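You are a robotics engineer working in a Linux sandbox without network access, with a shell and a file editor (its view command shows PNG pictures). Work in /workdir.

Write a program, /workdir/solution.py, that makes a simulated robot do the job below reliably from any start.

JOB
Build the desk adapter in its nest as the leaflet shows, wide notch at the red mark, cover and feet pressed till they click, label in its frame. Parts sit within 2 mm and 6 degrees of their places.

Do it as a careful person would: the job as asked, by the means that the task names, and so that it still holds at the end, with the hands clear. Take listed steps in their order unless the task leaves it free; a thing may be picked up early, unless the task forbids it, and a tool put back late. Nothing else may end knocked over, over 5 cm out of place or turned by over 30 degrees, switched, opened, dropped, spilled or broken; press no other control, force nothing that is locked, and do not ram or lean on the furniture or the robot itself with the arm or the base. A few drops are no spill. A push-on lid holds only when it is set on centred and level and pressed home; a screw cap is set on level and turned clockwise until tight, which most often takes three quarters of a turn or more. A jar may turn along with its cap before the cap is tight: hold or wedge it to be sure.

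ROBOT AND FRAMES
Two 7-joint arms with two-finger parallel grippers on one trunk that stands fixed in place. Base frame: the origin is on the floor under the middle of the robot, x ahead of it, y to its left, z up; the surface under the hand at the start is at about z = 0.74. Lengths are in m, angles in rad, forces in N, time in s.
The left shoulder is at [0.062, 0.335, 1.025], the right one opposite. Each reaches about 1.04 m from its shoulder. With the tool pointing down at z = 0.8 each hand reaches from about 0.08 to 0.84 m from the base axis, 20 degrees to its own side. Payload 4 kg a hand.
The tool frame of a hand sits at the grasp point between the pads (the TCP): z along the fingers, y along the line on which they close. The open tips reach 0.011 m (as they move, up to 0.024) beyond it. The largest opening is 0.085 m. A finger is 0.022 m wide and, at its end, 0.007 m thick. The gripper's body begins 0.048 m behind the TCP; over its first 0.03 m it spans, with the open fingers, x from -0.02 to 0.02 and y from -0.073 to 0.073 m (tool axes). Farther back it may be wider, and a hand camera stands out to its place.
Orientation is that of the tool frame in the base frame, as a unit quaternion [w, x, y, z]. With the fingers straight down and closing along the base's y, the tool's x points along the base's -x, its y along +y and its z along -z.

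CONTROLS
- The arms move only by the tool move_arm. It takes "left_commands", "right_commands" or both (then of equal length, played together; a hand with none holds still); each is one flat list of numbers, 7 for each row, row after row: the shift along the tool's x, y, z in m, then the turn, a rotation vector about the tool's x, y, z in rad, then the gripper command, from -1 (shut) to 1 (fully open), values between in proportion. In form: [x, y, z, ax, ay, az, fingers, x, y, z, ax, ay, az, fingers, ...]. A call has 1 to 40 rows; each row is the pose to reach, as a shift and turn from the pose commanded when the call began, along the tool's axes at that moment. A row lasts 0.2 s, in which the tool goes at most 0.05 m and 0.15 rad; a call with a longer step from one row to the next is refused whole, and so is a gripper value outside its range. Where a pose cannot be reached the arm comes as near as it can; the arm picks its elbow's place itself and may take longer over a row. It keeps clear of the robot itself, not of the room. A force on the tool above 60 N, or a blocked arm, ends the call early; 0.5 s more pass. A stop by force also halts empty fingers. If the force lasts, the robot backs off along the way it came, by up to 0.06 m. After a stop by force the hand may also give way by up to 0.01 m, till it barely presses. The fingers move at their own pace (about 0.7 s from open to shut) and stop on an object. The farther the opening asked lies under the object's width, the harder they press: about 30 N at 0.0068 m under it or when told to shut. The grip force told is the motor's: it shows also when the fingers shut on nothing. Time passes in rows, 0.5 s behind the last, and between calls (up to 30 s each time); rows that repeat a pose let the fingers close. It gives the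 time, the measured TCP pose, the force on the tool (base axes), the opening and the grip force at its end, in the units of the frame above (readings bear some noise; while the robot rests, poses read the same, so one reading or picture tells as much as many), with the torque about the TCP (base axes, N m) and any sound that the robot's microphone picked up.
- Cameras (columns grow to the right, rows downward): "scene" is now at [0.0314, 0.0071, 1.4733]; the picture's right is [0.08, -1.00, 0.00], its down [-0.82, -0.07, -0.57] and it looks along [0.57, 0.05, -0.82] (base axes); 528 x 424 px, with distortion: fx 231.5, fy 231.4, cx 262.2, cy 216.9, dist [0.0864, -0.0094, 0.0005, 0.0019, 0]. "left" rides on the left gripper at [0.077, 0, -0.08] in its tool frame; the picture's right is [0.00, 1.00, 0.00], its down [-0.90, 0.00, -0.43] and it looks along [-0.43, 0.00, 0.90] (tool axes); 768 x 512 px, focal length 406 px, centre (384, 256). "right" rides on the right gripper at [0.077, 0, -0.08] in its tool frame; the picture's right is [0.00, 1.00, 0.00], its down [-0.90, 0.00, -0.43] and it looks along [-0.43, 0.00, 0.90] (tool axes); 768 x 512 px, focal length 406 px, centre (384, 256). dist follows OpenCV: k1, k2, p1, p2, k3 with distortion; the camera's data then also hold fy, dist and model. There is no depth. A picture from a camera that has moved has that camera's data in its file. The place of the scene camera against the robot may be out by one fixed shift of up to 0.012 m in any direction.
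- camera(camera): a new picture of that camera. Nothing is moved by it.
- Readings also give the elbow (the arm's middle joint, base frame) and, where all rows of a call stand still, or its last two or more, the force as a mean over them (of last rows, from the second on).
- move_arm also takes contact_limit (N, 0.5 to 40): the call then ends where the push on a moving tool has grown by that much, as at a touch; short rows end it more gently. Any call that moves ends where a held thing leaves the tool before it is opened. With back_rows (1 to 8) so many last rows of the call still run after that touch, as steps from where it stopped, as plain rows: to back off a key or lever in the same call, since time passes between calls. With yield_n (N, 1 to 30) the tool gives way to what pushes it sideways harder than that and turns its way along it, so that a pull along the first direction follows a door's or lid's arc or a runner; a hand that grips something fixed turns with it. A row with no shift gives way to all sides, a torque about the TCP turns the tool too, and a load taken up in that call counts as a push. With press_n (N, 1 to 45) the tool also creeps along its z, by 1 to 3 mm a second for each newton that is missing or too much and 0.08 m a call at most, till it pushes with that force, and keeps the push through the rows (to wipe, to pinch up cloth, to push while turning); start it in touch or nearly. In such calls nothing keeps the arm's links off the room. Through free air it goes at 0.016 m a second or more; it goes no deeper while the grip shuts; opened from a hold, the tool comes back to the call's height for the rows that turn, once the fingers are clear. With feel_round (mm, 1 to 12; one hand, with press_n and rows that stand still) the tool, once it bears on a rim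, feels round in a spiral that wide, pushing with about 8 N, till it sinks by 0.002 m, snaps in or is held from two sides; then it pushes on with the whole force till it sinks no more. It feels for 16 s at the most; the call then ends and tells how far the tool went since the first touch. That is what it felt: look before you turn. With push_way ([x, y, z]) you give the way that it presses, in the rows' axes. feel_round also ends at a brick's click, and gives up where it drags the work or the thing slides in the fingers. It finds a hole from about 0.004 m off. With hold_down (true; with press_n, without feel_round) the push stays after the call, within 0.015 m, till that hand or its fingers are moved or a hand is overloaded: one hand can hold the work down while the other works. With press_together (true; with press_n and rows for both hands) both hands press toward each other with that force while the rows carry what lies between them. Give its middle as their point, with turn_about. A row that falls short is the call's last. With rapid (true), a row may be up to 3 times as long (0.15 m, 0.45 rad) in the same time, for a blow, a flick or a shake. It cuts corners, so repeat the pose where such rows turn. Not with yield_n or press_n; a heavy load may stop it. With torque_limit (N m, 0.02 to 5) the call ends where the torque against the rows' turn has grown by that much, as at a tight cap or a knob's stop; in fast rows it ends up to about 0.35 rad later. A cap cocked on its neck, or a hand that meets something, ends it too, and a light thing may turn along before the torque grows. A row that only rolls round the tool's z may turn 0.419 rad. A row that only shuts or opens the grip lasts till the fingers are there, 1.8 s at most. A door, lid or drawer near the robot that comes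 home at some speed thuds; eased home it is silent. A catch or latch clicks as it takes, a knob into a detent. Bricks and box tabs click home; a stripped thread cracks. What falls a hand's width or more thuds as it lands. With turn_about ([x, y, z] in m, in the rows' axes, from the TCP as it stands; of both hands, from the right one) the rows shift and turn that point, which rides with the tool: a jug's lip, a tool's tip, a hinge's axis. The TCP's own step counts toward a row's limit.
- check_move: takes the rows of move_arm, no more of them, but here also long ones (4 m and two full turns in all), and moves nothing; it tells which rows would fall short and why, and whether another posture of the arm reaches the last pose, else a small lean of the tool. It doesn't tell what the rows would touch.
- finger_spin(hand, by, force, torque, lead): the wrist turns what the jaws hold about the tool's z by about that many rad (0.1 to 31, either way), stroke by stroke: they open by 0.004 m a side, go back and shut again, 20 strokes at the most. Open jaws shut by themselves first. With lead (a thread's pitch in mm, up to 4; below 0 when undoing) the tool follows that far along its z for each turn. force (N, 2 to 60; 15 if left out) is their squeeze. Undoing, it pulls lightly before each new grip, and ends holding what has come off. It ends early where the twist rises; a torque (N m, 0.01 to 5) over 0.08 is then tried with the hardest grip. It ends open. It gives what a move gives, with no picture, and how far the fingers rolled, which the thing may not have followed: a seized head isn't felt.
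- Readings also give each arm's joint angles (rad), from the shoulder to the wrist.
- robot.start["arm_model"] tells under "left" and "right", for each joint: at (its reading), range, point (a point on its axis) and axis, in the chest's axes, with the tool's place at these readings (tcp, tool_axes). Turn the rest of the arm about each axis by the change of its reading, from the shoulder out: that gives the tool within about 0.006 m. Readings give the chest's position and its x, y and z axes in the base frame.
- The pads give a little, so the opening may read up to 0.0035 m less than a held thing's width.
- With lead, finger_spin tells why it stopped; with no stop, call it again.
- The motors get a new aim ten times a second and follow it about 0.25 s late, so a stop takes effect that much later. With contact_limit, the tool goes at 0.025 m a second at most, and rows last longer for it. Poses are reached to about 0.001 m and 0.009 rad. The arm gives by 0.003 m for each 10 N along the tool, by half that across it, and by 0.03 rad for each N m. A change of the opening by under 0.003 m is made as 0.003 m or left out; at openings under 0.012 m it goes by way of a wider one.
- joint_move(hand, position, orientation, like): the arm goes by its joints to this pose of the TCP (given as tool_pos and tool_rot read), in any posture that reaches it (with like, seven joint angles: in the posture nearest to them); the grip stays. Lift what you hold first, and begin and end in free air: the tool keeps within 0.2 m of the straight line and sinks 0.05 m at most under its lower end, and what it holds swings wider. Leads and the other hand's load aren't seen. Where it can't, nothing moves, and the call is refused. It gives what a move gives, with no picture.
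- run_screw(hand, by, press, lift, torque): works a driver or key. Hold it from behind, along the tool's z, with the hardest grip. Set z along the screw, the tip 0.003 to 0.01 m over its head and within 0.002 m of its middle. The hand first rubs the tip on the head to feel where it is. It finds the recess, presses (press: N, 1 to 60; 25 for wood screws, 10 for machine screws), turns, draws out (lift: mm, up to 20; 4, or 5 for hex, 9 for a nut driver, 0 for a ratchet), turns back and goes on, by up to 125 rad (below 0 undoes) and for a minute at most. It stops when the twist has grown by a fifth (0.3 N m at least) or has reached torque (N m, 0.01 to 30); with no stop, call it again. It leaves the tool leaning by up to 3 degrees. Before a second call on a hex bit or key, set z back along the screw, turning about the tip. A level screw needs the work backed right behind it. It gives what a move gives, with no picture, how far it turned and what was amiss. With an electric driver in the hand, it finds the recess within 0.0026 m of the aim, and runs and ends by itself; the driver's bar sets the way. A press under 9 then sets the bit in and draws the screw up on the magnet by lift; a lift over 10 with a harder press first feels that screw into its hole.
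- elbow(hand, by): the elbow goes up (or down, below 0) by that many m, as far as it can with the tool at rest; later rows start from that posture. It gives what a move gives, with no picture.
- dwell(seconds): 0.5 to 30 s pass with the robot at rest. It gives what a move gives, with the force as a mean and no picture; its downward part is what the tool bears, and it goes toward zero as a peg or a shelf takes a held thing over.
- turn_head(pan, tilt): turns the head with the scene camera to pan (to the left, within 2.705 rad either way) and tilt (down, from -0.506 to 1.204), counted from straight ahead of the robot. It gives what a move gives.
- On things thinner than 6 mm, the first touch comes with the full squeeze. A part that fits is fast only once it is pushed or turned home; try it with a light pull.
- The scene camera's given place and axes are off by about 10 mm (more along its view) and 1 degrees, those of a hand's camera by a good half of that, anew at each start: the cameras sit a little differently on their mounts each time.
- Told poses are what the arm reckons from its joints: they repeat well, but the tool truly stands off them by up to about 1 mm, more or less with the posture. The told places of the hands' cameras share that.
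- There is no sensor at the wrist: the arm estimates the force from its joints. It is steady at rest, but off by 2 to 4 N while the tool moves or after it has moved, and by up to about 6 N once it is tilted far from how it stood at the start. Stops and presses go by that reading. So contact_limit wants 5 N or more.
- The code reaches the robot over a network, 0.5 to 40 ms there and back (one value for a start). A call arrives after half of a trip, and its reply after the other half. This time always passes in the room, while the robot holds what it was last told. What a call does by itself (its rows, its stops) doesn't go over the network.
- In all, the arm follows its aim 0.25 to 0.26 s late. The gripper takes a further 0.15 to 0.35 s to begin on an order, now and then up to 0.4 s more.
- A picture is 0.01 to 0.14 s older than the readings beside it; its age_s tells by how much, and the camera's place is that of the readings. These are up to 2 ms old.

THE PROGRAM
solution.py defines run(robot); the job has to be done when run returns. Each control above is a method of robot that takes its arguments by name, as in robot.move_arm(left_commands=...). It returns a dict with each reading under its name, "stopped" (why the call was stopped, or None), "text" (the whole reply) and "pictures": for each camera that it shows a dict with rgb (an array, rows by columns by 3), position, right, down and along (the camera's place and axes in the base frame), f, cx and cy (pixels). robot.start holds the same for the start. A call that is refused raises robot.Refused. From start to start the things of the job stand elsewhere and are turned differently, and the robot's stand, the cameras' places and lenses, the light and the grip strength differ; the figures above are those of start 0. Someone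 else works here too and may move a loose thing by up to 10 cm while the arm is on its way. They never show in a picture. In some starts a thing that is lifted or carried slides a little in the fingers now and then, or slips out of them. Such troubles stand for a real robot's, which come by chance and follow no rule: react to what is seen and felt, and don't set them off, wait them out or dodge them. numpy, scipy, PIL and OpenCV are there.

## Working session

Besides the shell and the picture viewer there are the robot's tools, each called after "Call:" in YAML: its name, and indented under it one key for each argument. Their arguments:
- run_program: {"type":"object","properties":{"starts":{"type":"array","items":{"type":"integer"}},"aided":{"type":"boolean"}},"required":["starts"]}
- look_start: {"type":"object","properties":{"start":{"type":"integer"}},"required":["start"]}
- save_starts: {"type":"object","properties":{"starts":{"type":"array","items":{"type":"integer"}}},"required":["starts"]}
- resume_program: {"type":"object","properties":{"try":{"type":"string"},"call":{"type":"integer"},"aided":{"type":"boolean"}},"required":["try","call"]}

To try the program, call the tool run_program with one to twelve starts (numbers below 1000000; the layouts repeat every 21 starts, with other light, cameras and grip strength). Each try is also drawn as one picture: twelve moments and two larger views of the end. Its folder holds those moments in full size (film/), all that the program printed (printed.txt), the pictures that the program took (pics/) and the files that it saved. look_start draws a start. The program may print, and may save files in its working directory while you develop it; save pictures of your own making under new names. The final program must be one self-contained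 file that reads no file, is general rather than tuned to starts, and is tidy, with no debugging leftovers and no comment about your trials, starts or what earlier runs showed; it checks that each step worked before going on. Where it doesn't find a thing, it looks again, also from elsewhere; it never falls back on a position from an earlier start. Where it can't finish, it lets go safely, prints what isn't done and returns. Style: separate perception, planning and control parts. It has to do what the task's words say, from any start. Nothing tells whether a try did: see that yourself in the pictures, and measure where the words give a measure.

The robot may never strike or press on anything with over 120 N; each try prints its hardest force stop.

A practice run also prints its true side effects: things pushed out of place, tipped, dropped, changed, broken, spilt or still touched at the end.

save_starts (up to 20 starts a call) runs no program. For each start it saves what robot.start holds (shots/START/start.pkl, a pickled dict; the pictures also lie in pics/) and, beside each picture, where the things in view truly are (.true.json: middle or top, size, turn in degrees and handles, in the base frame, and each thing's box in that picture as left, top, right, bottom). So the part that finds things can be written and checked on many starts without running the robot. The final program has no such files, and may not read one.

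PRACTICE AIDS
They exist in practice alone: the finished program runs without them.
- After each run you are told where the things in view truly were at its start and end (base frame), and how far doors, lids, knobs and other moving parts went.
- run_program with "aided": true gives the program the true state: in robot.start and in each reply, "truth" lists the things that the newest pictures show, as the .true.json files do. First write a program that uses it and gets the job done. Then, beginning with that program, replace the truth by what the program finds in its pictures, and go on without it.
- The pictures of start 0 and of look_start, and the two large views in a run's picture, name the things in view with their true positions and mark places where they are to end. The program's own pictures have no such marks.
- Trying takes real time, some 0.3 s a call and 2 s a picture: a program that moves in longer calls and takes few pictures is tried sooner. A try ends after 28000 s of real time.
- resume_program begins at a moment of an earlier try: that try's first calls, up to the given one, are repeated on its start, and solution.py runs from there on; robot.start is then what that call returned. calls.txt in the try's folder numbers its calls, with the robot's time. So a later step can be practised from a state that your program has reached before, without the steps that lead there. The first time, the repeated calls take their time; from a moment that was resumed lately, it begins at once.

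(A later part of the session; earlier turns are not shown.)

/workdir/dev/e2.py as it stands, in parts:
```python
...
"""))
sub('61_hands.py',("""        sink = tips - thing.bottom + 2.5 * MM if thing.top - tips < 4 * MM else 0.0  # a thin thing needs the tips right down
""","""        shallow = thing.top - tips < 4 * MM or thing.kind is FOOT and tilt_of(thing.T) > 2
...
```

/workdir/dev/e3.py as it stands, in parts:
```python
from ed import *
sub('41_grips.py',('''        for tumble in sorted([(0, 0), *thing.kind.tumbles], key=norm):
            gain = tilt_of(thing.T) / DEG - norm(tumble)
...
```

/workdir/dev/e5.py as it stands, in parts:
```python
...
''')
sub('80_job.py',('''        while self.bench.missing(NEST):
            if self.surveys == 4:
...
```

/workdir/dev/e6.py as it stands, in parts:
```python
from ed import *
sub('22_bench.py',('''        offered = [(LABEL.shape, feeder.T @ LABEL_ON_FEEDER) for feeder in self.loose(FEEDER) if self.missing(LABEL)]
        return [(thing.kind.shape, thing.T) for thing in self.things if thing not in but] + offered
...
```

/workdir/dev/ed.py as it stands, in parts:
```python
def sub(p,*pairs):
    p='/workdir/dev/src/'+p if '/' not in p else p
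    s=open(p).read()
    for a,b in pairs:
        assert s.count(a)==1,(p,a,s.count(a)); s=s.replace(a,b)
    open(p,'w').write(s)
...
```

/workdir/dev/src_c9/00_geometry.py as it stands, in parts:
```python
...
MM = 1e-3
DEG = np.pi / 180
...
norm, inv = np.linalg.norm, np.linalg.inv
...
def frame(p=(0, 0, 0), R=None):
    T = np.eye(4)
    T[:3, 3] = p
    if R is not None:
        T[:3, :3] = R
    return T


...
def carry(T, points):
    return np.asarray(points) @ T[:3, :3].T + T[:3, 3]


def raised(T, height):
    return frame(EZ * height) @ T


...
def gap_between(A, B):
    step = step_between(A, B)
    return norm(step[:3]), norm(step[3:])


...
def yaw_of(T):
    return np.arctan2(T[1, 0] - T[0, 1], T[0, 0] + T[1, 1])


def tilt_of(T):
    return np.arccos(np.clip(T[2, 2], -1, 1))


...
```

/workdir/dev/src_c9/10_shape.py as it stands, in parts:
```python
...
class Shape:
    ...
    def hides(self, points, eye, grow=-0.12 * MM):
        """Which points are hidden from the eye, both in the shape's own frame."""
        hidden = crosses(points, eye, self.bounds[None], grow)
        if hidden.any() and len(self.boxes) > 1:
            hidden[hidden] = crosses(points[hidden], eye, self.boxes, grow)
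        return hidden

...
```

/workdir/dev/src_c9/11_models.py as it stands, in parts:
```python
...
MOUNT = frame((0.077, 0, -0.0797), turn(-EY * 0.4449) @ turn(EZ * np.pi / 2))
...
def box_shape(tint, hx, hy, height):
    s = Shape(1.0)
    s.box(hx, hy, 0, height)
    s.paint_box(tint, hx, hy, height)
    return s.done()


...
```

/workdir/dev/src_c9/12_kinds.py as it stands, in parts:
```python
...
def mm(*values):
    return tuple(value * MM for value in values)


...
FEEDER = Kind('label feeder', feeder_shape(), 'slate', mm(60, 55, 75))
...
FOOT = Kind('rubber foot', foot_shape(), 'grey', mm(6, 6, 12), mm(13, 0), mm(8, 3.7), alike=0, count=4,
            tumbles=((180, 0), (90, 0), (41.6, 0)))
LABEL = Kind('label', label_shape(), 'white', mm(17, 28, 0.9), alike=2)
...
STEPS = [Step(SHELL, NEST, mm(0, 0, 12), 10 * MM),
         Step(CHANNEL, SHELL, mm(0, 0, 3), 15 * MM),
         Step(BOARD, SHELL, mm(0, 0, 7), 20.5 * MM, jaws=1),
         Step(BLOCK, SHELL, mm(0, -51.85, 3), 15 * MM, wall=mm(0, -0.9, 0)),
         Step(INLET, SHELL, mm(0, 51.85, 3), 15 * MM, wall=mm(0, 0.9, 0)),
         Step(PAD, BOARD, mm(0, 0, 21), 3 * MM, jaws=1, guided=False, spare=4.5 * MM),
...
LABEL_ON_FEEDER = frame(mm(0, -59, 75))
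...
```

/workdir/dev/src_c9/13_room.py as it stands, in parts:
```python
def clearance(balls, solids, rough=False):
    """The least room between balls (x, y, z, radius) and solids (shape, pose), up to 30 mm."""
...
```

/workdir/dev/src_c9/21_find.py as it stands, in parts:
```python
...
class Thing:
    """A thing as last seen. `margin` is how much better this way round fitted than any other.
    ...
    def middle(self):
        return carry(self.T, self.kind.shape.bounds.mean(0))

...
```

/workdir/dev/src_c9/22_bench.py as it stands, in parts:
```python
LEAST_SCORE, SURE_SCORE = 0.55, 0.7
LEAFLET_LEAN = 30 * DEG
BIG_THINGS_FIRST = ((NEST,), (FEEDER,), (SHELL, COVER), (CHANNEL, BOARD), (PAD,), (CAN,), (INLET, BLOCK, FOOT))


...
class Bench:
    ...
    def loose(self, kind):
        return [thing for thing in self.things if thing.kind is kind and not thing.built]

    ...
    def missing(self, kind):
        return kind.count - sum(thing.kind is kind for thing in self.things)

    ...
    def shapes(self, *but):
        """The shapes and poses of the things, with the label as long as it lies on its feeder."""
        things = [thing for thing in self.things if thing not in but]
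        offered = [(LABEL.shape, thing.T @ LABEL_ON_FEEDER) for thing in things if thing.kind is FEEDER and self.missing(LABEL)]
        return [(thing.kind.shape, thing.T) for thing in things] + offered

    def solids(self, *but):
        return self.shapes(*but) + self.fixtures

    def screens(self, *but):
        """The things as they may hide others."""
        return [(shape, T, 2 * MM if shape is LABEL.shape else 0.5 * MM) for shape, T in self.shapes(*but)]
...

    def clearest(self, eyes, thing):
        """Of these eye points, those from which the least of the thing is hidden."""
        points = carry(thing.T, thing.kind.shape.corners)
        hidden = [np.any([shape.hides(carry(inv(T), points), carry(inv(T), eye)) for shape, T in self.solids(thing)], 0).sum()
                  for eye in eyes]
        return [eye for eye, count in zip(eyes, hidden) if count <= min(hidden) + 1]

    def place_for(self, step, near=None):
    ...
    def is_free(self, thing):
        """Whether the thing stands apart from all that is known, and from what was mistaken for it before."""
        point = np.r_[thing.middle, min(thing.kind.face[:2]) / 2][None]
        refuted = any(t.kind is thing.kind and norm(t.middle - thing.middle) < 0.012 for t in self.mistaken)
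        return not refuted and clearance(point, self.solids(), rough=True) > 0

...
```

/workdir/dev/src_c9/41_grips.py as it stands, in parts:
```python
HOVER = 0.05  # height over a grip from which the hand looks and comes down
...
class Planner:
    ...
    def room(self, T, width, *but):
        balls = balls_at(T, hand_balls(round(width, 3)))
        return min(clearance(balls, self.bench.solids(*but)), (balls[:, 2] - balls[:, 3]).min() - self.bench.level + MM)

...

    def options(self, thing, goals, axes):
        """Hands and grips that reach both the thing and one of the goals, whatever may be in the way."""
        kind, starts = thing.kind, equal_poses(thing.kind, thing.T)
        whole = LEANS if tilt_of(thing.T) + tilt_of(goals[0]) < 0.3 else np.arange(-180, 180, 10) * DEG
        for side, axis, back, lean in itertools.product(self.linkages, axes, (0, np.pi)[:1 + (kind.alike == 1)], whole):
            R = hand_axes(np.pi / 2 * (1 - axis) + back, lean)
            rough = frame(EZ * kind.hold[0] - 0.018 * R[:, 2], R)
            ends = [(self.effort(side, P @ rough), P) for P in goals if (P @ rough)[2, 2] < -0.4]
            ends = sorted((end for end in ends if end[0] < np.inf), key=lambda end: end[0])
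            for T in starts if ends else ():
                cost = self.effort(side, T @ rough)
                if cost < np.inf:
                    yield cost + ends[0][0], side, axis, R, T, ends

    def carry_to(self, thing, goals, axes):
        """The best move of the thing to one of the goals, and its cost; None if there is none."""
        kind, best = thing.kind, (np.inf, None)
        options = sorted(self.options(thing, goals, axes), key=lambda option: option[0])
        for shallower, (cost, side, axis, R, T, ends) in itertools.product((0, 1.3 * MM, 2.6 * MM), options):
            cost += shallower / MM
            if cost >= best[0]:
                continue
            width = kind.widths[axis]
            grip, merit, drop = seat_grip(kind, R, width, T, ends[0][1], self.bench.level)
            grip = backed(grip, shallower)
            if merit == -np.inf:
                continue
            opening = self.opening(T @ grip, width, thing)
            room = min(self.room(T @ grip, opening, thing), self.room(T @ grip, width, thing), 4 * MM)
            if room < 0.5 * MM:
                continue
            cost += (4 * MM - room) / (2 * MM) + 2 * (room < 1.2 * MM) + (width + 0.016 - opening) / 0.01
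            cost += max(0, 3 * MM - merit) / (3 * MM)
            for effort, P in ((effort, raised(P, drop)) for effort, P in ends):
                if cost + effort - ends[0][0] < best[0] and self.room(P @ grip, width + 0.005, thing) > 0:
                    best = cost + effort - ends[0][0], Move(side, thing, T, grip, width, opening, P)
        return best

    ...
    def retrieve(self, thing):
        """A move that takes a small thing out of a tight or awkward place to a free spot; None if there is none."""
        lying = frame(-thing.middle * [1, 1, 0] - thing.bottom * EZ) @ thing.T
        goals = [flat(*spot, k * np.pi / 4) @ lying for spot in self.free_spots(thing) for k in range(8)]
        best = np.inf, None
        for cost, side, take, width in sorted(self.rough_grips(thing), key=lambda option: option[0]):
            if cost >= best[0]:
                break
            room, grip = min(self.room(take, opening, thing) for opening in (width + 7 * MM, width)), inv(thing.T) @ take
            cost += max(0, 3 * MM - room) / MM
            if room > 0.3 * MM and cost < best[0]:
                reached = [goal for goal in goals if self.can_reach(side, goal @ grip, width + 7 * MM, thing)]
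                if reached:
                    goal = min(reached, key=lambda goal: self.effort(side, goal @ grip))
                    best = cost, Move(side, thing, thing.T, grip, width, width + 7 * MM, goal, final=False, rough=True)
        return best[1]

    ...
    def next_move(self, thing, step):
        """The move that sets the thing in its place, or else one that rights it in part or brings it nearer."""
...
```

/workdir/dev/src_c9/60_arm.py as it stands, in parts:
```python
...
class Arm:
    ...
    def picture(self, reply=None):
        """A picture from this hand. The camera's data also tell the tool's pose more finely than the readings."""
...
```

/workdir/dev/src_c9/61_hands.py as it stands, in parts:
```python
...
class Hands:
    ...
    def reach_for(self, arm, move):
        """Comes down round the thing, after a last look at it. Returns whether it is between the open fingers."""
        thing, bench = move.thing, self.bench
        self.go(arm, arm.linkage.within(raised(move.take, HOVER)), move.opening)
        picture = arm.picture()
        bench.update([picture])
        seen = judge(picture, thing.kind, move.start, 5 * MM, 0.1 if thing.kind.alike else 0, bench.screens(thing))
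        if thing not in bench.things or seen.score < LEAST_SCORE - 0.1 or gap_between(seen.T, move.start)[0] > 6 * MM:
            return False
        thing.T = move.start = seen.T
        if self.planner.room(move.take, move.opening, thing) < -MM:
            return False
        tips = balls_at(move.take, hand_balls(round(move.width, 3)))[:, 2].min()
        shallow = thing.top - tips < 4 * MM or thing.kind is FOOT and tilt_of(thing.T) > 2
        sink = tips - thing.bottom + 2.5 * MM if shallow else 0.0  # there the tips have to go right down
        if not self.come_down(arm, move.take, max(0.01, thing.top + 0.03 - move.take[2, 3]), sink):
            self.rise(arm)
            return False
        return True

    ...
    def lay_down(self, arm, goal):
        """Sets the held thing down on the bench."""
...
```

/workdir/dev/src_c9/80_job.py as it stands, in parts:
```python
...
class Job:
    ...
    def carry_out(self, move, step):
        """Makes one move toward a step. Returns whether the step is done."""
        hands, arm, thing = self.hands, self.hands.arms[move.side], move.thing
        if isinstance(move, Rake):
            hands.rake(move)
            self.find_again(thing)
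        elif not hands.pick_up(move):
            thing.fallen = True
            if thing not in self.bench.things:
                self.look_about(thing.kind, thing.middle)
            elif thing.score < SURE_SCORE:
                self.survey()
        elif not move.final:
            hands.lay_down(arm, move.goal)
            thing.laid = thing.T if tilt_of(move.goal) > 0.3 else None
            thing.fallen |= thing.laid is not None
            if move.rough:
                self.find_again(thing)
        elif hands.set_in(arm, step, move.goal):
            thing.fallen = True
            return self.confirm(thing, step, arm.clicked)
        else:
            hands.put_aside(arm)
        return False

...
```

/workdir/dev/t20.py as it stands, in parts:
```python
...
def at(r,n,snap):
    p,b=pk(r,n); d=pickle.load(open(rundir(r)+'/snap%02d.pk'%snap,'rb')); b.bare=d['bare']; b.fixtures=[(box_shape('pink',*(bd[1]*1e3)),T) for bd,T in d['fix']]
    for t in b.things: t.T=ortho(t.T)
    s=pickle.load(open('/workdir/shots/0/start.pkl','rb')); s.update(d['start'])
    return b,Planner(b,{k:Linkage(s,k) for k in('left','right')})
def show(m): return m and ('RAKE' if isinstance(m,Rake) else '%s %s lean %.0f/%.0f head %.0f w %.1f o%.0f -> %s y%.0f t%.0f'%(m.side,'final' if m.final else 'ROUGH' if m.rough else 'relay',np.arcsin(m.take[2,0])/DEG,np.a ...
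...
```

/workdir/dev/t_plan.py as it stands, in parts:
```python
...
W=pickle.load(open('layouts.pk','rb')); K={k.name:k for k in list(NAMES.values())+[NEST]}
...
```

```bash
cd /workdir/dev; cat src/21_find.py src/23_close.py; grep -n "def feeder_shape" -A14 src/11_models.py; sed -n 1,84p src/12_kinds.py
```

```text
BENCH = np.array([(0.22, -0.56), (0.92, 0.60)])  # the stretch that is searched
ON_BENCH = (6 * MM, 6 * MM, 0.2 * MM, 0.001, 0.001, 0.1)


@dataclass(eq=False)
class Thing:
    """A thing as last seen. `margin` is how much better this way round fitted than any other.

    One that has `fallen` may lie any way up; `laid` is the pose in which a hand laid it on its side.
    """
    kind: Kind
    T: np.ndarray
    score: float = 1.0
    margin: float = 1.0
    built: bool = False
    fallen: bool = False
    laid: np.ndarray = None

    @property
    def middle(self):
        return carry(self.T, self.kind.shape.bounds.mean(0))

    @property
    def points(self):
        return carry(self.T, solid_points(self.kind))

    @property
    def bottom(self):
        return self.points[:, 2].min()

    @property
    def top(self):
        return self.points[:, 2].max()


@lru_cache(16)
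def solid_points(kind):
    """The outermost points of a thing, in its own frame."""
    shape = kind.shape
    if kind.alike == 0:
        return shape.point[shape.radius == 0]
    return np.array([corner for box in shape.boxes for corner in itertools.product(*box.T)])


def resting(kind, level, tumble=(0, 0)):
    """The pose of a thing that lies this way up at this level, with its middle over the origin."""
    R = turn(EX * tumble[0] * DEG + EY * tumble[1] * DEG)
    return frame((*-(R @ [0, 0, kind.shape.bounds[1, 2] / 2])[:2], level - (solid_points(kind) @ R[2]).min()), R)


def bench_cells(cell, height):
    xs, ys = (np.arange(low, high, cell) for low, high in BENCH.T)
    return np.stack(np.broadcast_arrays(xs[:, None], ys, height), -1)


def patches(picture, tint, half, height, most):
    """Middles of the patches of this tint that have about this size, if they lie at this height."""
    cell = min(half) / 2.5
    cells = bench_cells(cell, height)
    view = picture.look_up(picture.likeness(tint), cells)
    wide = 2 * int(2 * max(half) / cell) + 3
    score = cv2.GaussianBlur(view, (0, 0), 1.5) - 0.8 * cv2.blur(view, (wide, wide))
    peaks = np.argwhere((score >= cv2.dilate(score, np.ones((7, 7), np.uint8))) & (score > 0.15))
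    return [cells[i, j] for i, j in sorted(peaks, key=lambda p: -score[tuple(p)])[:most]]


def by_colour(picture, kind, rest, half, near):
    """The pose near this point in which the thing covers its tint and no more, and how well it does."""
    shape, cell = kind.shape, min(half) / 4
    heights = carry(rest, shape.corners)[:, 2]
    rims = [RIM * [half[0] + 1.5 * cell + MM, half[1] + 1.5 * cell + MM, 0] + EZ * z for z in (heights.min(), heights.max())]
    span = max(half) - min(half) + 3 * cell
    places = (grid((span, cell), (span, cell), (0, 1)) + [*near[:2], 0])[:, None]
    like, best = picture.likeness(kind.tint), (-1.0, None)
    count = 1 if kind.alike == 0 and abs(rest[2, 2]) > 0.99 else int(np.pi * max(half) / cell)
    for yaw in np.arange(count) * np.pi / count:
        shown = shape.shown_spots(flat(*near[:2], 0, yaw) @ rest, picture.eye) & (shape.tints == kind.tint)
        if shown.sum() < 3:
            continue
        inner = places + carry(flat(0, 0, 0, yaw) @ rest, shape.spots[shown])
        seen = np.maximum(picture.look_up(picture.open_view, inner).sum(1), 0.7 * shown.sum())
        spilt = np.minimum(*(picture.look_up(like, places + carry(flat(0, 0, 0, yaw), rim)) for rim in rims)).mean(1)
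        scores = picture.look_up(like, inner).sum(1) / seen - 1.5 * spilt
        if scores.max() > best[0]:
            best = scores.max(), flat(*places[scores.argmax(), 0], yaw) @ rest
    return best


def turned(T, yaw, about):
    """T turned about the upright through a point."""
    return flat(*about, yaw) @ frame(-np.asarray(about)) @ T


def by_edges(picture, shape, T, span, swivel, slack=ON_BENCH, others=()):
    """Fits a shape that stands within `span` m and `swivel` rad of T."""
    middle = carry(T, shape.bounds.mean(0))
    pixel = norm(middle - picture.eye) / picture.f
    blur = 1.5 if span < 8 * pixel else 3.0
    step = blur * pixel
    shifts = grid((span, step), (span, step), (0, 1))
    guesses = [turned(T, yaw, middle)
               for yaw in grid((swivel, max(1.5 * step / norm(shape.bounds[1, :2]), swivel / 4, 1e-3)))[:, 0]]
    scores = np.array([picture.agreement(shape, guess, shifts, blur, others) for guess in guesses])
    tops, fits = scores.max(0), []
    while len(fits) < 3 and (not fits or tops.max() > 0.8 * scores.max() > 0):
        k = tops.argmax()
        guess = frame(shifts[k]) @ guesses[scores[:, k].argmax()]
        fits.append(Fit(shape, guess, [picture], slack, (1.5 * blur + 1, 2), others))
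        tops[norm(shifts - shifts[k], axis=1) < 2.1 * step] = -1
    return max(fits, key=lambda fit: fit.match)


def judge(picture, kind, T, span, swivel, others=()):
    """The thing fitted near T, scored by its edges and colours."""
    fit = by_edges(picture, kind.shape, T, span, swivel, others=others)
    shares = picture.tint_shares(kind.shape, fit.T, others)
    seen = picture.in_sight(carry(fit.T, kind.shape.corners), [(picture.fingers, picture.tool, 0), *others]).mean()
    ends = fit.shares[fit.tags == END]
    match = 0.7 * fit.match + 0.3 * ends.mean() if len(ends) > 10 else fit.match
    return Thing(kind, fit.T, max((match + shares.mean()) / 2, match - 0.2) * min(1, seen + 0.4) if len(shares) > 3 else 0.0)


def readings(picture, kind, T, span, others=()):
    """The thing fitted near T in each of the ways round that are easily taken for one another."""
    if kind.alike == 0 and abs(T[2, 2]) > 0.95:
        return [judge(picture, kind, T, span, 0, others)]
    if kind.tumbles:
        middle = carry(T, EZ * kind.shape.bounds[1, 2] / 2)
        ways = [turned(T, k * np.pi / 6, middle) for k in range(12 // kind.alike if tilt_of(T) < 0.3 else 12)]
    else:
        count = 4 if max(kind.face[:2]) < 1.3 * min(kind.face[:2]) else 2
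        ways = [T @ flat(0, 0, 0, 2 * np.pi * k / count) for k in range(count // kind.alike)]
    return [judge(picture, kind, way, span, 0.2, others) for way in ways]


def find(picture, kind, level, tumbles=((0, 0),), most=4, others=(), on_mat=True):
    """The things of this kind that the picture shows standing at this level, best first."""
    things = []
    for tumble in tumbles:
        rest = resting(kind, level, tumble)
        corners = carry(rest, kind.shape.corners)
        *half, height = kind.face if tumble == (0, 0) else (*corners.max(0)[:2], corners[:, 2].max() - level)
        for near in patches(picture, kind.tint, half, level + height, 3 * most):
            cover, T = by_colour(picture, kind, rest, half, near)
            if cover > 0.3 and (not on_mat or picture.bare_share(kind.shape, T, others) >= 0.5):
                things += readings(picture, kind, T, min(half) / 3 + 2 * MM, others)
    return best_of(things)


def best_of(things):
    """Keeps the best reading of each thing, with its lead over the best reading that differs from it."""
    kept = []
    for thing in sorted(things, key=lambda t: -t.score):
        rival = next((k for k in kept if norm((k.middle - thing.middle)[:2]) < 1.5 * min(k.kind.face[:2])), None)
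        if rival is None:
            kept.append(thing)
        elif twist_between(thing.kind, rival.T, thing.T) > 0.5:
            rival.margin = min(rival.margin, rival.score - thing.score)
    return kept


def twist_between(kind, A, B):
    """The angle between two poses, but for turns that leave the thing the same."""
    D = inv(A) @ B
    return np.hypot(tilt_of(D), wrap(yaw_of(D), 2 * np.pi / kind.alike) if kind.alike else 0)
FREELY = (2 * MM, 2 * MM, 2 * MM, 0.05, 0.05, 0.05)
IN_PLACE = (MM, MM, 0.005 * MM, 1e-4, 1e-4, 0.015)


def levelled(T):
    return flat(*T[:3, 3], yaw_of(T))


def sight_nest(bench, picture, earlier=()):
    """Fits the nest anew and carries along all that is built, so that the arm's own errors drop out."""
    nest = bench.the(NEST)
    fit = by_edges(picture, NEST.shape, levelled(nest.T), 3 * MM, 0, (MM, MM, MM, 0.002, 0.002, 0.005), bench.screens(nest))
    if fit.match < 0.5:
        return False
    change = fit.T @ inv(nest.T)
    bench.shift(nest, fit.T)
    for other in earlier:
        other.pose, other.tool = change @ other.pose, change @ other.tool
    return True


def sight_work(bench, picture, earlier=()):
    """Fits anew the nest and the parts in it that take others, since each has some play in its place."""
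    sight_nest(bench, picture, earlier)
    bases = [thing for thing in map(bench.the, (SHELL, BOARD, COVER)) if thing and thing.built]
    for base in bases[2:] or bases:
        others = [(shape, T, 1.5 * MM) for shape, T, _ in bench.screens(base)]
        fit = Fit(base.kind.shape, base.T, [picture], IN_PLACE, (5, 3, 2), others, expected=bench.place_for(STEP_OF[base.kind]))
        if fit.match > 0.55 and len(fit.shares) > 120:
            bench.shift(base, fit.T)


class Load:
    """A thing between the fingers: its pose in the tool frame, and where its edges lie in the picture.

    One picture tells little along its line of sight, so the pose stands until those edges have moved.
    """

    def __init__(self, thing, width, pose):
        self.thing, self.width, self.pose, self.marks = thing, width, pose, None

    def first_sight(self, picture, others):
        self.take(self.fit(picture, others, picture.tool @ self.pose, 1.5 * MM, 0.3 * MM, 0.004), picture, others)

    def fit(self, picture, others, T, across, along, swivel):
        """A fit that lets the thing slide and swivel along the pads."""
        kind, expected = self.thing.kind, picture.tool @ self.pose
        pivot = frame(carry(expected, EZ * kind.hold[0]), picture.tool[:3, :3])
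        return Fit(kind.shape, T, [picture], (across, 0.2 * MM, along, 0.002, swivel, 0.002), (6, 3, 2), others, pivot, expected)

    def take(self, fit, picture, others):
        self.pose, self.thing.T = inv(picture.tool) @ fit.T, fit.T
        _, _, uv, normal = picture.edges(self.thing.kind.shape, fit.T, others)
        offsets, strength = picture.find_edges(uv, normal, 1.5)
        clear = (abs(normal[:, 1]) > 0.7) & (trust(strength[:, 0]) > 0.3)
        self.marks = (uv + offsets[:, :1] * normal)[clear], normal[clear]

    def marks_kept(self, picture):
        offsets, strength = picture.find_edges(*self.marks, 2)
        return ((trust(strength) > 0.1) & (abs(offsets) < 0.9)).any(1).mean() if len(offsets) else 0.0

    def sight(self, picture, others):
        """Follows the thing if it has slid."""
        if self.marks is None or self.marks_kept(picture) > 0.45:
            return
        kind, axes, before = self.thing.kind, picture.tool[:3, :3], picture.tool @ self.pose
        pivot = frame(carry(before, EZ * kind.hold[0]), axes)
        shifts = grid((0.012, 0.001), (0, 1), (0.014, 0.002))
        fits = [self.fit(picture, others, before, 0.2 * MM, MM, 0.008)]
        for angle in grid((0.6, 0.1))[:, 0]:
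            guess = pivot @ frame(R=turn(EY * angle)) @ inv(pivot) @ before
            scores = picture.agreement(kind.shape, guess, shifts @ axes.T, 2.0, others) - norm(shifts * [20, 0, 6], axis=1)
            fits.append(self.fit(picture, others, frame(axes @ shifts[scores.argmax()]) @ guess, 0.7 * MM, 4 * MM, 0.06))
        best = max(fits, key=lambda fit: fit.match - gap_between(before, fit.T) @ np.array([6, 0.5]) + 0.05 * (fit is fits[0]))
        if best.match > 0.45:
            self.take(best, picture, others)


def fit_freely(thing, pictures, others):
    return Fit(thing.kind.shape, thing.T, pictures, [5 * MM] * 3 + [0.2] * 3, (12, 8, 5, 3, 2), others, frame(thing.middle))


def fit_leaning(thing, pictures, others):
    """The thing near its pose, as it may lie or lean on others. It takes pictures from two sides."""
    shifts, tries = grid(*[(0.012, 0.003)] * 3), []
    for slant in grid((0.6, 0.2), (0.6, 0.2), (0.2, 0.2)):
        T = frame(thing.middle, turn(slant)) @ frame(-thing.middle) @ thing.T
        scores = sum(picture.agreement(thing.kind.shape, T, shifts, 3.5, others) for picture in pictures)
        tries.append((scores.max(), frame(shifts[scores.argmax()]) @ T))
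    starts = [thing.T, *(T for _, T in sorted(tries, key=lambda pair: -pair[0])[:6])]
    return max((fit_freely(Thing(thing.kind, T), pictures, others) for T in starts), key=lambda fit: fit.match)


def examine(bench, thing, pictures):
    """From near by: the thing's exact place, which way up it is, and which way round."""
    kind, others, picture = thing.kind, bench.screens(thing), pictures[-1]

    def weighed(options):
        options = sorted(options, key=lambda option: -option.score)[:8]
        for option in options:
            option.score = np.mean([option.score, *(judge(p, kind, option.T, 3 * MM, 0, others).score for p in pictures[:-1])])
            option.score += 0.04 * (thing.laid is not None and twist_between(kind, thing.laid, option.T) < 0.5)
        return options

    options = readings(picture, kind, thing.T, 5 * MM, others)
    if kind.stand and not thing.fallen:
        ray = thing.T[:3, 3] - picture.eye
        options = [option for height in (0, kind.stand) for option in
                   readings(picture, kind, frame(ray * (bench.level + height - thing.T[2, 3]) / ray[2]) @ thing.T, 12 * MM, others)]
    elif bench.carries(thing) and (kind.alike == 0 or thing.fallen or best_of(options)[0].score < SURE_SCORE):
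        for tumble in ((0, 0), *kind.tumbles):
            T = flat(*thing.middle[:2], 0, yaw_of(thing.T)) @ resting(kind, bench.level, tumble)
            options += readings(picture, kind, T, 7 * MM, others)
    best = best_of(weighed(options))[0]
    if kind.widths and len(pictures) > 1 and (best.score < SURE_SCORE or thing.fallen and not bench.carries(best)):
        leaning = best_of(weighed(readings(picture, kind, fit_leaning(best, pictures, others).T, 2 * MM, others)))[0]
        if leaning.score > best.score + 0.04 * bench.carries(best):
            return leaning
    return best


def sight_label(picture, T, span, others):
    """The label near T, where it can have slid and turned only in its own plane; None if the picture doesn't show it."""
    shifts, fits = grid((span, 0.7 * MM), (span, 0.7 * MM), (0, 1)) @ T[:3, :3].T, []
    for yaw in grid((0.5, 0.05))[:, 0]:
        guess = T @ flat(0, 0, 0, yaw)
        guess = frame(shifts[picture.agreement(LABEL.shape, guess, shifts, 2.0, others).argmax()]) @ guess
        fit = Fit(LABEL.shape, guess, [picture], (3 * MM, 3 * MM, 0.02 * MM, 0.002, 0.002, 0.1), (4, 2), others, guess)
        shares = picture.tint_shares(LABEL.shape, fit.T, others)
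        fits.append((fit.match + (shares.mean() if len(shares) > 5 else 0), fit.T))
    score, T = max(fits, key=lambda pair: pair[0])
    return T if score > 1.2 else None


def sight_leaning(picture, T, edge, others):
    """The label near T as it rests on one edge, which lies near the frame `edge`; None if the picture doesn't show it."""
    fits = [Fit(LABEL.shape, frame(edge[:3, :3] @ shift) @ T, [picture], (3 * MM, 3 * MM, 0.01 * MM, 0.001, 0.1, 0.1),
                (5, 3, 2), others, edge) for shift in grid((2 * MM, 2 * MM), (2 * MM, 2 * MM), (0, 1))]
    best = max(fits, key=lambda fit: fit.match)
    return best.T if best.match > 0.6 else None


def notch_evidence(picture, T):
    """Over 0 if the nearer end of the cover at T has the notch that it should have, under 0 if it has the other."""
    end, xs = np.sign(carry(inv(T), picture.eye)[1]), np.arange(-14, 14.1, 0.25)
    wall = np.stack(np.broadcast_arrays(xs, 62 * end, np.linspace(1, 3.3, 5)[:, None]), -1) * MM
    colours = picture.look_up(picture.smooth, carry(T, wall)).mean(0)
    steps = norm(colours[4:] - colours[:-4], axis=1)
    wide, narrow = (sum(steps[abs(xs[2:-2] - k * half) < 0.9].max() for k in (1, -1)) for half in NOTCHES)
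    return end * np.log((wide + 4) / (narrow + 4))


def proud(shape, T, place):
    """How far the highest corner of a thing stands over where it belongs."""
    return (carry(T, shape.corners) - carry(place, shape.corners))[:, 2].max()


def sits_right(kind, T, place):
    """Whether a part at T is as near to its place as the job asks."""
    off = carry(T, kind.shape.bounds.mean(0)) - carry(place, kind.shape.bounds.mean(0))
    return norm(off[:2]) < 1.8 * MM and proud(kind.shape, T, place) < 2.5 * MM and twist_between(kind, T, place) < 5 * DEG


def inspect(bench, thing, step, pictures):
    """Whether the pictures show the part sitting in its place, and the fit that they bear out best."""
    shape, others = thing.kind.shape, bench.screens(thing)
    place = bench.place_for(step, near=thing.T)
    seated = Fit(shape, place, pictures, (MM, MM, 0.1 * MM + step.snap / 4, 0.001, 0.001, 0.03), (6, 3, 2), others)
    free = max((Fit(shape, T, pictures, FREELY, (8, 5, 3, 2), others) for T in (seated.T, thing.T)), key=lambda fit: fit.match)
    best = free if free.match > seated.match + 0.12 / len(pictures) else seated
    shares = np.concatenate([picture.tint_shares(shape, best.T, others) for picture in pictures])
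    shown = len(shares) > 3 and best.match > 0.5 and best.match + shares.mean() > 1.1
    return shown and sits_right(thing.kind, best.T, bench.place_for(step, near=best.T)), best


def search_near(bench, kind, point, pictures):
    """A thing that fell near this point and may lie on others, in any pose; None if the pictures don't show it."""
    others = bench.screens()

    def weighed(fit):
        shares = [picture.tint_shares(kind.shape, fit.T, others) for picture in pictures]
        return Thing(kind, fit.T, (fit.match + min(s.mean() if len(s) else 0 for s in shares)) / 2, fallen=True)

    def ranked(things):
        return sorted((thing for thing in things if not bench.is_double(thing)), key=lambda thing: -thing.score)

    things = ranked(weighed(fit_freely(rough, pictures, others))
                    for picture in pictures for level in bench.level + np.arange(0, 0.06, 0.01)
                    for rough in find(picture, kind, level, ((0, 0), *kind.tumbles), 1, on_mat=False)
                    if norm((rough.middle - point)[:2]) < 0.1)
    if things and things[0].score < SURE_SCORE:
        things = ranked(things + [weighed(fit_leaning(thing, pictures, others)) for thing in things[:3]])
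    return things[0] if things and things[0].score > LEAST_SCORE + 0.05 else None
186:def feeder_shape():
187-    s = Shape(2.5)
188-    s.slab(60, 55, 0, 75, 3)
189-    s.block((-50, -63, 73), (50, -55, 75))
190-    s.paint('slate', (-60, -20, 75), (60, 55, 75), 5)
191-    for k in (1, -1):
192-        s.line((k * 19, -63, 75), (k * 50, -63, 75))
193-        s.paint('slate', (k * 22, -55, 75), (k * 60, -20, 75), 2)
194-        s.line((k * 17, -87, 75.9), (k * 17, -31, 75.9), tag=END)  # the label that it offers
195-        s.line((-17, k * 28 - 59, 75.9), (17, k * 28 - 59, 75.9), tag=END)
196-    s.paint('white', (-15, -61, 75.9), (15, -33, 75.9), 3)
197-    return s.done()
198-
199-
200-def cover_shape():
@dataclass(eq=False)
class Kind:
    """A kind of thing: how it looks, how it may lie and how it is held. Lengths are in m."""
    name: str
    shape: Shape
    tint: str
    face: tuple  # half sizes and height of the face that shows the tint from above
    widths: tuple = ()  # across the jaws when they close along its x and along its y; 0 where they can't
    hold: tuple = ()  # height at which it is held, and the lowest that the fingers may go when it is set in
    alike: int = 1  # in how many turns about its own z it is the same; 0 if it is round
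    count: int = 1
    stand: float = 0.0  # height over the bench at which it is offered
    tumbles: tuple = ()  # other ways in which it can lie, as turns about its own x and y in degrees


def mm(*values):
    return tuple(value * MM for value in values)


ON_ANY_SIDE = ((90, 0), (-90, 0), (0, 90), (0, -90), (180, 0))
NEST = Kind('nest', nest_shape(), 'beige', mm(58, 86, 12))
FEEDER = Kind('label feeder', feeder_shape(), 'slate', mm(60, 55, 75))
SHELL = Kind('lower shell', shell_shape(), 'dark', mm(29, 62, 12), mm(58, 0), mm(11, 3))
CHANNEL = Kind('shield channel', channel_shape(), 'amber', mm(24, 38, 4), mm(51, 0), mm(21, 16), alike=2)
BOARD = Kind('circuit board', board_shape(), 'yellow', mm(17, 15, 21), mm(34.2, 30.8), mm(13, 7))
BLOCK = Kind('output block', plug_shape('orange', 8, 5.6, -1), 'orange', mm(8, 6.7, 24), mm(16, 16.3), mm(20, 15.8),
             tumbles=ON_ANY_SIDE)
INLET = Kind('inlet', plug_shape('grey', 11.92, 9.74, 1, (-4.36, 4.36)), 'grey', mm(12, 6.7, 24), mm(24, 16.3),
             mm(20, 15.8), tumbles=ON_ANY_SIDE)
PAD = Kind('thermal pad', pad_shape(), 'blue', mm(12, 12, 3), mm(0, 24), mm(1.5, -3.5), alike=4, stand=0.018)
CAN = Kind('shield can', box_shape('copper', 19.35, 17.35, 24), 'copper', mm(19.5, 17.5, 24), mm(39, 35), mm(17, 10), alike=2,
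           tumbles=((90, 0), (0, 90)))
COVER = Kind('cover', cover_shape(), 'dark', mm(29, 62, 20), mm(58, 0), mm(12, 4))
FOOT = Kind('rubber foot', foot_shape(), 'grey', mm(6, 6, 12), mm(13, 0), mm(8, 3.7), alike=0, count=4,
            tumbles=((180, 0), (90, 0), (41.6, 0)))
LABEL = Kind('label', label_shape(), 'white', mm(17, 28, 0.9), alike=2)


@dataclass(eq=False)
class Step:
    """One step of the leaflet: a part, the thing that takes it, and its place on that thing."""
    kind: Kind
    base: Kind
    place: tuple
    entry: float  # height over its place from which it may touch something
    jaws: int = 0  # its own axis along which the jaws must close to find room
    snap: float = 0.0  # height over its place at which it rests until it is pressed
    press: float = 0.0  # force that makes it click
    wall: tuple = (0, 0, 0)  # a small shift toward the wall along which it is slid down
    guided: bool = True  # whether it goes down only where it belongs
    spare: float = 2.2 * MM  # how far over where it rests it may be let go


STEPS = [Step(SHELL, NEST, mm(0, 0, 12), 10 * MM),
         Step(CHANNEL, SHELL, mm(0, 0, 3), 15 * MM),
         Step(BOARD, SHELL, mm(0, 0, 7), 20.5 * MM, jaws=1),
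         Step(BLOCK, SHELL, mm(0, -51.85, 3), 15 * MM, wall=mm(0, -0.9, 0)),
         Step(INLET, SHELL, mm(0, 51.85, 3), 15 * MM, wall=mm(0, 0.9, 0)),
         Step(PAD, BOARD, mm(0, 0, 21), 3 * MM, jaws=1, guided=False, spare=4.5 * MM),
         Step(CAN, BOARD, mm(0, 0, 1.6), 22.5 * MM, jaws=1),
         Step(COVER, SHELL, mm(0, 0, 18), 15 * MM, snap=1.5 * MM, press=30),
         *(Step(FOOT, COVER, mm(19.14 * sx, 49.33 * sy, 17), 3 * MM, snap=1.5 * MM, press=25) for sx, sy in QUADRANTS)]
LABEL_STEP = Step(LABEL, COVER, mm(0, 0, 20), 0)
STEP_OF = {step.kind: step for step in (*STEPS, LABEL_STEP)}
LABEL_ON_FEEDER = frame(mm(0, -59, 75))

# Ranges of lightness, redness and blueness, as logarithms against the green mat's, with grey at zero.
TINTS = {
    'mat': ((-1.2, 0.5), (-0.55, -0.17), (-0.3, -0.03)),
    'black': ((-3.0, -0.6), (-0.3, 0.5), (-0.35, 0.2)),
    'dark': ((-3.0, -0.15), (-0.15, 0.08), (-0.03, 0.22)),
    'slate': ((-0.8, 0.1), (-0.1, 0.02), (0.02, 0.14)),
    'grey': ((-0.25, 0.65), (-0.07, 0.05), (-0.04, 0.08)),
    'white': ((0.2, 1.2), (-0.12, 0.1), (-0.12, 0.08)),
    'beige': ((0.05, 0.9), (-0.03, 0.12), (-0.2, -0.06)),
    'red': ((-1.2, 0.7), (0.17, 1.6), (-0.2, 0.2)),
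    'brown': ((-1.5, 0.2), (0.1, 0.8), (-0.5, 0.0)),
    'pink': ((-0.5, 0.4), (0.22, 0.38), (0.0, 0.14)),
    'blue': ((-0.2, 0.7), (-0.6, -0.25), (0.1, 0.4)),
    'yellow': ((0.15, 1.0), (-0.08, 0.12), (-1.6, -0.45)),
    'amber': ((-0.7, 0.5), (0.2, 0.45), (-1.7, -0.6)),
    'orange': ((-0.8, 0.5), (0.48, 0.85), (-1.4, -0.4)),
    'copper': ((-1.1, 0.8), (0.17, 0.53), (-0.62, -0.24)),
}
```

```bash
cd /workdir/dev; cat > e1.py <<'E'
from ed import *
sub('22_bench.py',
('''    def solids(self, *but):
        return self.shapes(*but) + self.fixtures
''','''    def solids(self, *but):
        """What the hands keep clear of. As they come from above, the offered label takes up the room under it too."""
        return [(UNDER_LABEL, raised(T, -LABEL_ON_FEEDER[2, 3])) if shape is LABEL.shape and self.missing(LABEL) else (shape, T)
                for shape, T in self.shapes(*but)] + self.fixtures
'''),
('''    def clearest(self, eyes, thing):
        """Of these eye points, those from which the least of the thing is hidden."""
        points = carry(thing.T, thing.kind.shape.corners)
        hidden = [np.any([shape.hides(carry(inv(T), points), carry(inv(T), eye)) for shape, T in self.solids(thing)], 0).sum()
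                  for eye in eyes]
        return [eye for eye, count in zip(eyes, hidden) if count <= min(hidden) + 1]
''','''    def hidden(self, thing, eye):
        """The share of a thing's corners that can't be seen from this eye point for other things."""
        points = carry(thing.T, thing.kind.shape.corners)
        return np.any([shape.hides(carry(inv(T), points), carry(inv(T), eye)) for shape, T in self.solids(thing)], 0).mean()

    def clearest(self, eyes, thing):
        """Of these eye points, those from which the least of the thing is hidden."""
        shares = [self.hidden(thing, eye) for eye in eyes]
        return [eye for eye, share in zip(eyes, shares) if share < min(shares) + 0.15]
'''),
("clearance(point, self.solids(), rough=True) > 0","clearance(point, self.shapes() + self.fixtures, rough=True) > 0"),
("LEAFLET_LEAN = 30 * DEG\n","LEAFLET_LEAN = 30 * DEG\nUNDER_LABEL = box_shape('white', 20, 31, 78)\n"))
sub('21_find.py',
('''`laid` is the pose in which a hand laid it on its side.
''','''`laid` is the pose in which a hand laid it on its side.
    `missed` holds the tool poses in which a hand failed to take it.
'''),
("    laid: np.ndarray = None\n","    laid: np.ndarray = None\n    missed: tuple = ()\n"))
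sub('41_grips.py',
('''    def options(self, thing, goals, axes):''','''    def risk(self, thing, take):
        """The cost of a grip for being like those that failed, and for a poor view on the way down to it."""
        likeness = sum(max(0, 1 - gap_between(take, failed)[1] / 0.7) for failed in thing.missed)
        return 0.7 * likeness + 2 * self.bench.hidden(thing, (raised(take, HOVER) @ MOUNT)[:3, 3])

    def options(self, thing, goals, axes):'''),
("            cost += max(0, 3 * MM - merit) / (3 * MM)\n","            cost += max(0, 3 * MM - merit) / (3 * MM) + self.risk(thing, T @ grip)\n"),
('''            if room > 0.3 * MM and cost < best[0]:
''','''            if room > 0.3 * MM and cost < best[0] and (cost := cost + self.risk(thing, take)) < best[0]:
'''))
sub('61_hands.py',
('''        if thing not in bench.things or seen.score < LEAST_SCORE - 0.1 or gap_between(seen.T, move.start)[0] > 6 * MM:
            return False
        thing.T = move.start = seen.T
        if self.planner.room(move.take, move.opening, thing) < -MM:
            return False
''','''        if seen.score > LEAST_SCORE - 0.1 and gap_between(seen.T, move.start)[0] < 6 * MM:
            thing.T = move.start = seen.T
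        elif bench.hidden(thing, picture.eye) < 0.5:
            return False
        if thing not in bench.things or self.planner.room(move.take, move.opening, thing) < -MM:
            return False
'''))
sub('80_job.py',
('''            thing.fallen = True
            if thing not in self.bench.things:''','''            thing.fallen, thing.missed = True, (*thing.missed, move.take)
            if thing not in self.bench.things:'''),
('''            hands.lay_down(arm, move.goal)
            thing.laid = thing.T if tilt_of(move.goal) > 0.3 else None
''','''            hands.lay_down(arm, move.goal)
            thing.laid, thing.missed = thing.T if tilt_of(move.goal) > 0.3 else None, ()
'''))
E
python e1.py; grep -n "def box_shape" -A12 src/11_models.py; grep -n "corners" src/10_shape.py; grep -n "def hides" -A16 src/10_shape.py; python - <<'E'
from t20 import *
print([(k.name,len(k.shape.corners)) for k in KINDS.values()])
b,pl=at('35.96',398,9); t=min(b.loose(FOOT),key=lambda t:norm(t.middle[:2]-[.428,.402])); T0=t.T
for dx,dy in ((0,0),(0,-15),(4,-15),(6,-10),(10,-10),(20,-10),(20,14),(25,10),(25,-42)):
    t.T=frame(mm(dx,dy,0))@T0; t.missed=()
    for i in range(3):
        t0=time.time(); m=pl.next_move(t,STEPS[9]); print(dx,dy,show(m),m and not isinstance(m,Rake) and 'hid %.2f room %.1f'%(b.hidden(t,(raised(m.take,HOVER)@MOUNT)[:3,3]),pl.room(m.take,m.opening,t)*1e3),'%.1f'%(time.time()-t0))
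        if not m or isinstance(m,Rake) or dx or dy: break
        t.missed+=(m.take,)
E
```

```text
143:def box_shape(tint, hx, hy, height):
144-    s = Shape(1.0)
145-    s.box(hx, hy, 0, height)
146-    s.paint_box(tint, hx, hy, height)
147-    return s.done()
148-
149-
150-def pad_shape():
151-    s = Shape(1.0)
152-    s.block((-11.5, -11.5, 0.3), (11.5, 11.5, 2.7))
153-    s.block((-10, -10, 0), (10, 10, 3))
154-    for k, (z, up) in itertools.product((1, -1), ((0.6, -1), (2.4, 1))):
155-        s.line((k * 11.4, -11, z), (k * 11.4, 11, z), 0.6, (k, 0, up), 45)
39:        """A level rectangle without its corners."""
101:        self.corners = np.array(list(itertools.product(*self.bounds.T)))
104:    def hides(self, points, eye, grow=-0.12 * MM):
105-        """Which points are hidden from the eye, both in the shape's own frame."""
106-        hidden = crosses(points, eye, self.bounds[None], grow)
107-        if hidden.any() and len(self.boxes) > 1:
108-            hidden[hidden] = crosses(points[hidden], eye, self.boxes, grow)
109-        return hidden
110-
111-    def shown_spots(self, T, eye):
112-        """Which colour spots count for this eye while the shape stands at T."""
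113-        lit = (self.normals @ T[2, :3] > 0.5) | ~self.normals.any(1)
114-        return lit & ~self.hides(self.spots, carry(inv(T), eye), -0.2 * MM)
115-
116-    def seen_from(self, eye):
117-        """The edge points for this eye, and which of them the shape itself leaves in sight."""
118-        side = unit(np.cross(self.tangent, eye - self.point))
119-        facing = (side * self.out).sum(1)
120-        side *= np.where(self.limit > -1, np.sign(facing), 1.0)[:, None]
[('lower shell', 8), ('shield channel', 8), ('circuit board', 8), ('inlet', 8), ('output block', 8), ('thermal pad', 8), ('shield can', 8), ('label', 8), ('cover', 8), ('rubber foot', 8), ('label feeder', 8), ('nest', 8)]
0 0 left ROUGH lean -15/-15 head -15 w 12.9 o7 -> [440.   5.] y41 t0 hid 0.00 room 3.5 11.2
0 0 left ROUGH lean 15/15 head 180 w 12.9 o7 -> [440.   5.] y-4 t0 hid 0.50 room 3.1 11.1
0 0 left ROUGH lean -22/-22 head -15 w 12.9 o7 -> [440.   5.] y41 t0 hid 0.00 room 3.7 11.9
0 -15 right ROUGH lean 38/38 head -165 w 12.9 o7 -> [440.   5.] y-4 t0 hid 0.00 room 1.5 11.6
4 -15 None None 11.8
6 -10 None None 12.2
10 -10 None None 11.2
20 -10 None None 11.9
20 14 left ROUGH lean -38/-38 head -60 w 12.9 o7 -> [440.   5.] y86 t0 hid 0.00 room 1.8 11.8
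25 10 None None 11.9
25 -42 None None 12.4
```

```bash
cd /workdir/dev; grep -n "def yaw_of" -A4 src/00_geometry.py; grep -n "def hand_axes" -A5 src/00_geometry.py; python - <<'E'
from t_plan import *
for n in range(21):
    th=[Thing(K[nm],T) for nm,T in W[n] if nm!='label']
    f=next((t for t in th if t.kind is FEEDER),None)
    if not f: print(n,'no feeder'); continue
    out=[]
    for t in th:
        if t is f: continue
        P=carry(inv(f.T),t.points); P[:,2]=0.01
        d=lambda lo,hi: norm(P-np.clip(P,lo,hi),axis=1).min()*1e3
        out.append((round(d(mm(-60,-55,0),mm(60,55,75))),round(d(mm(-17,-87,0),mm(17,-31,75))),t.kind.name.split()[-1]))
    gaps=[(round(norm((a.points[:,None]-b.points)[...,:2],axis=2).min()*1e3),a.kind.name.split()[-1],b.kind.name.split()[-1]) for a,b in itertools.combinations(th,2) if FOOT in (a.kind,b.kind)]
    print(n,(f.T[:2,3]*1e3).round(),round(yaw_of(f.T)/DEG),sorted(out)[:2],sorted(out,key=lambda o:o[1])[0],min(gaps))
E
```

```text
96:def yaw_of(T):
97-    return np.arctan2(T[1, 0] - T[0, 1], T[0, 0] + T[1, 1])
98-
99-
100-def tilt_of(T):
110:def hand_axes(heading, lean=0.0):
111-    """Fingers down, the camera on the side of `heading`, the fingers leant toward that side."""
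112-    return turn(EZ * heading) @ np.diag([1.0, -1.0, -1.0]) @ turn(EY * lean)
0 [588. 362.] -88 [(39, 85, 'foot'), (72, 158, 'foot')] (39, 85, 'foot') (58, 'nest', 'foot')
1 [595. 275.] -91 [(59, 106, 'cover'), (108, 204, 'pad')] (59, 106, 'cover') (17, 'nest', 'foot')
2 [595. 379.] -95 [(35, 78, 'foot'), (37, 61, 'foot')] (37, 61, 'foot') (30, 'foot', 'foot')
3 [528. 356.] -80 [(29, 66, 'cover'), (76, 170, 'pad')] (29, 66, 'cover') (18, 'nest', 'foot')
4 [508. 371.] -80 [(52, 100, 'board'), (99, 131, 'cover')] (52, 100, 'board') (8, 'block', 'foot')
5 [542. 418.] -105 [(38, 116, 'cover'), (73, 169, 'foot')] (38, 116, 'cover') (30, 'cover', 'foot')
6 [528. 277.] -58 [(65, 87, 'cover'), (107, 203, 'foot')] (65, 87, 'cover') (40, 'nest', 'foot')
7 [569. 492.] -79 [(86, 110, 'cover'), (170, 246, 'pad')] (86, 110, 'cover') (32, 'nest', 'foot')
8 [550. 369.] -85 [(64, 109, 'foot'), (73, 166, 'pad')] (64, 109, 'foot') (46, 'nest', 'foot')
9 [575. 341.] -84 [(36, 113, 'cover'), (121, 109, 'foot')] (121, 109, 'foot') (22, 'nest', 'foot')
10 [513. 254.] -72 [(37, 133, 'foot'), (67, 137, 'foot')] (78, 74, 'cover') (28, 'nest', 'foot')
11 [554. 417.] -74 [(43, 135, 'foot'), (63, 102, 'cover')] (63, 102, 'cover') (23, 'nest', 'foot')
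12 [529. 388.] -90 [(38, 6, 'foot'), (42, 123, 'foot')] (38, 6, 'foot') (22, 'cover', 'foot')
13 [614. 310.] -85 [(25, 57, 'cover'), (51, 131, 'foot')] (52, 21, 'foot') (50, 'foot', 'feeder')
14 [555. 437.] -76 [(53, 29, 'foot'), (76, 110, 'cover')] (53, 29, 'foot') (22, 'cover', 'foot')
15 [569. 367.] -97 [(34, 126, 'foot'), (52, 146, 'foot')] (58, 95, 'cover') (34, 'foot', 'feeder')
16 [610. 304.] -106 [(23, 103, 'cover'), (107, 201, 'pad')] (23, 103, 'cover') (28, 'nest', 'foot')
17 [527. 302.] -103 [(67, 161, 'foot'), (112, 164, 'cover')] (67, 161, 'foot') (16, 'nest', 'foot')
18 [561. 370.] -92 [(30, 72, 'cover'), (66, 152, 'foot')] (30, 72, 'cover') (74, 'nest', 'foot')
19 [643. 335.] -81 [(78, 123, 'foot'), (81, 115, 'foot')] (136, 109, 'foot') (41, 'cover', 'foot')
20 [577. 279.] -83 [(27, 70, 'foot'), (65, 74, 'cover')] (27, 70, 'foot') (31, 'foot', 'feeder')
```

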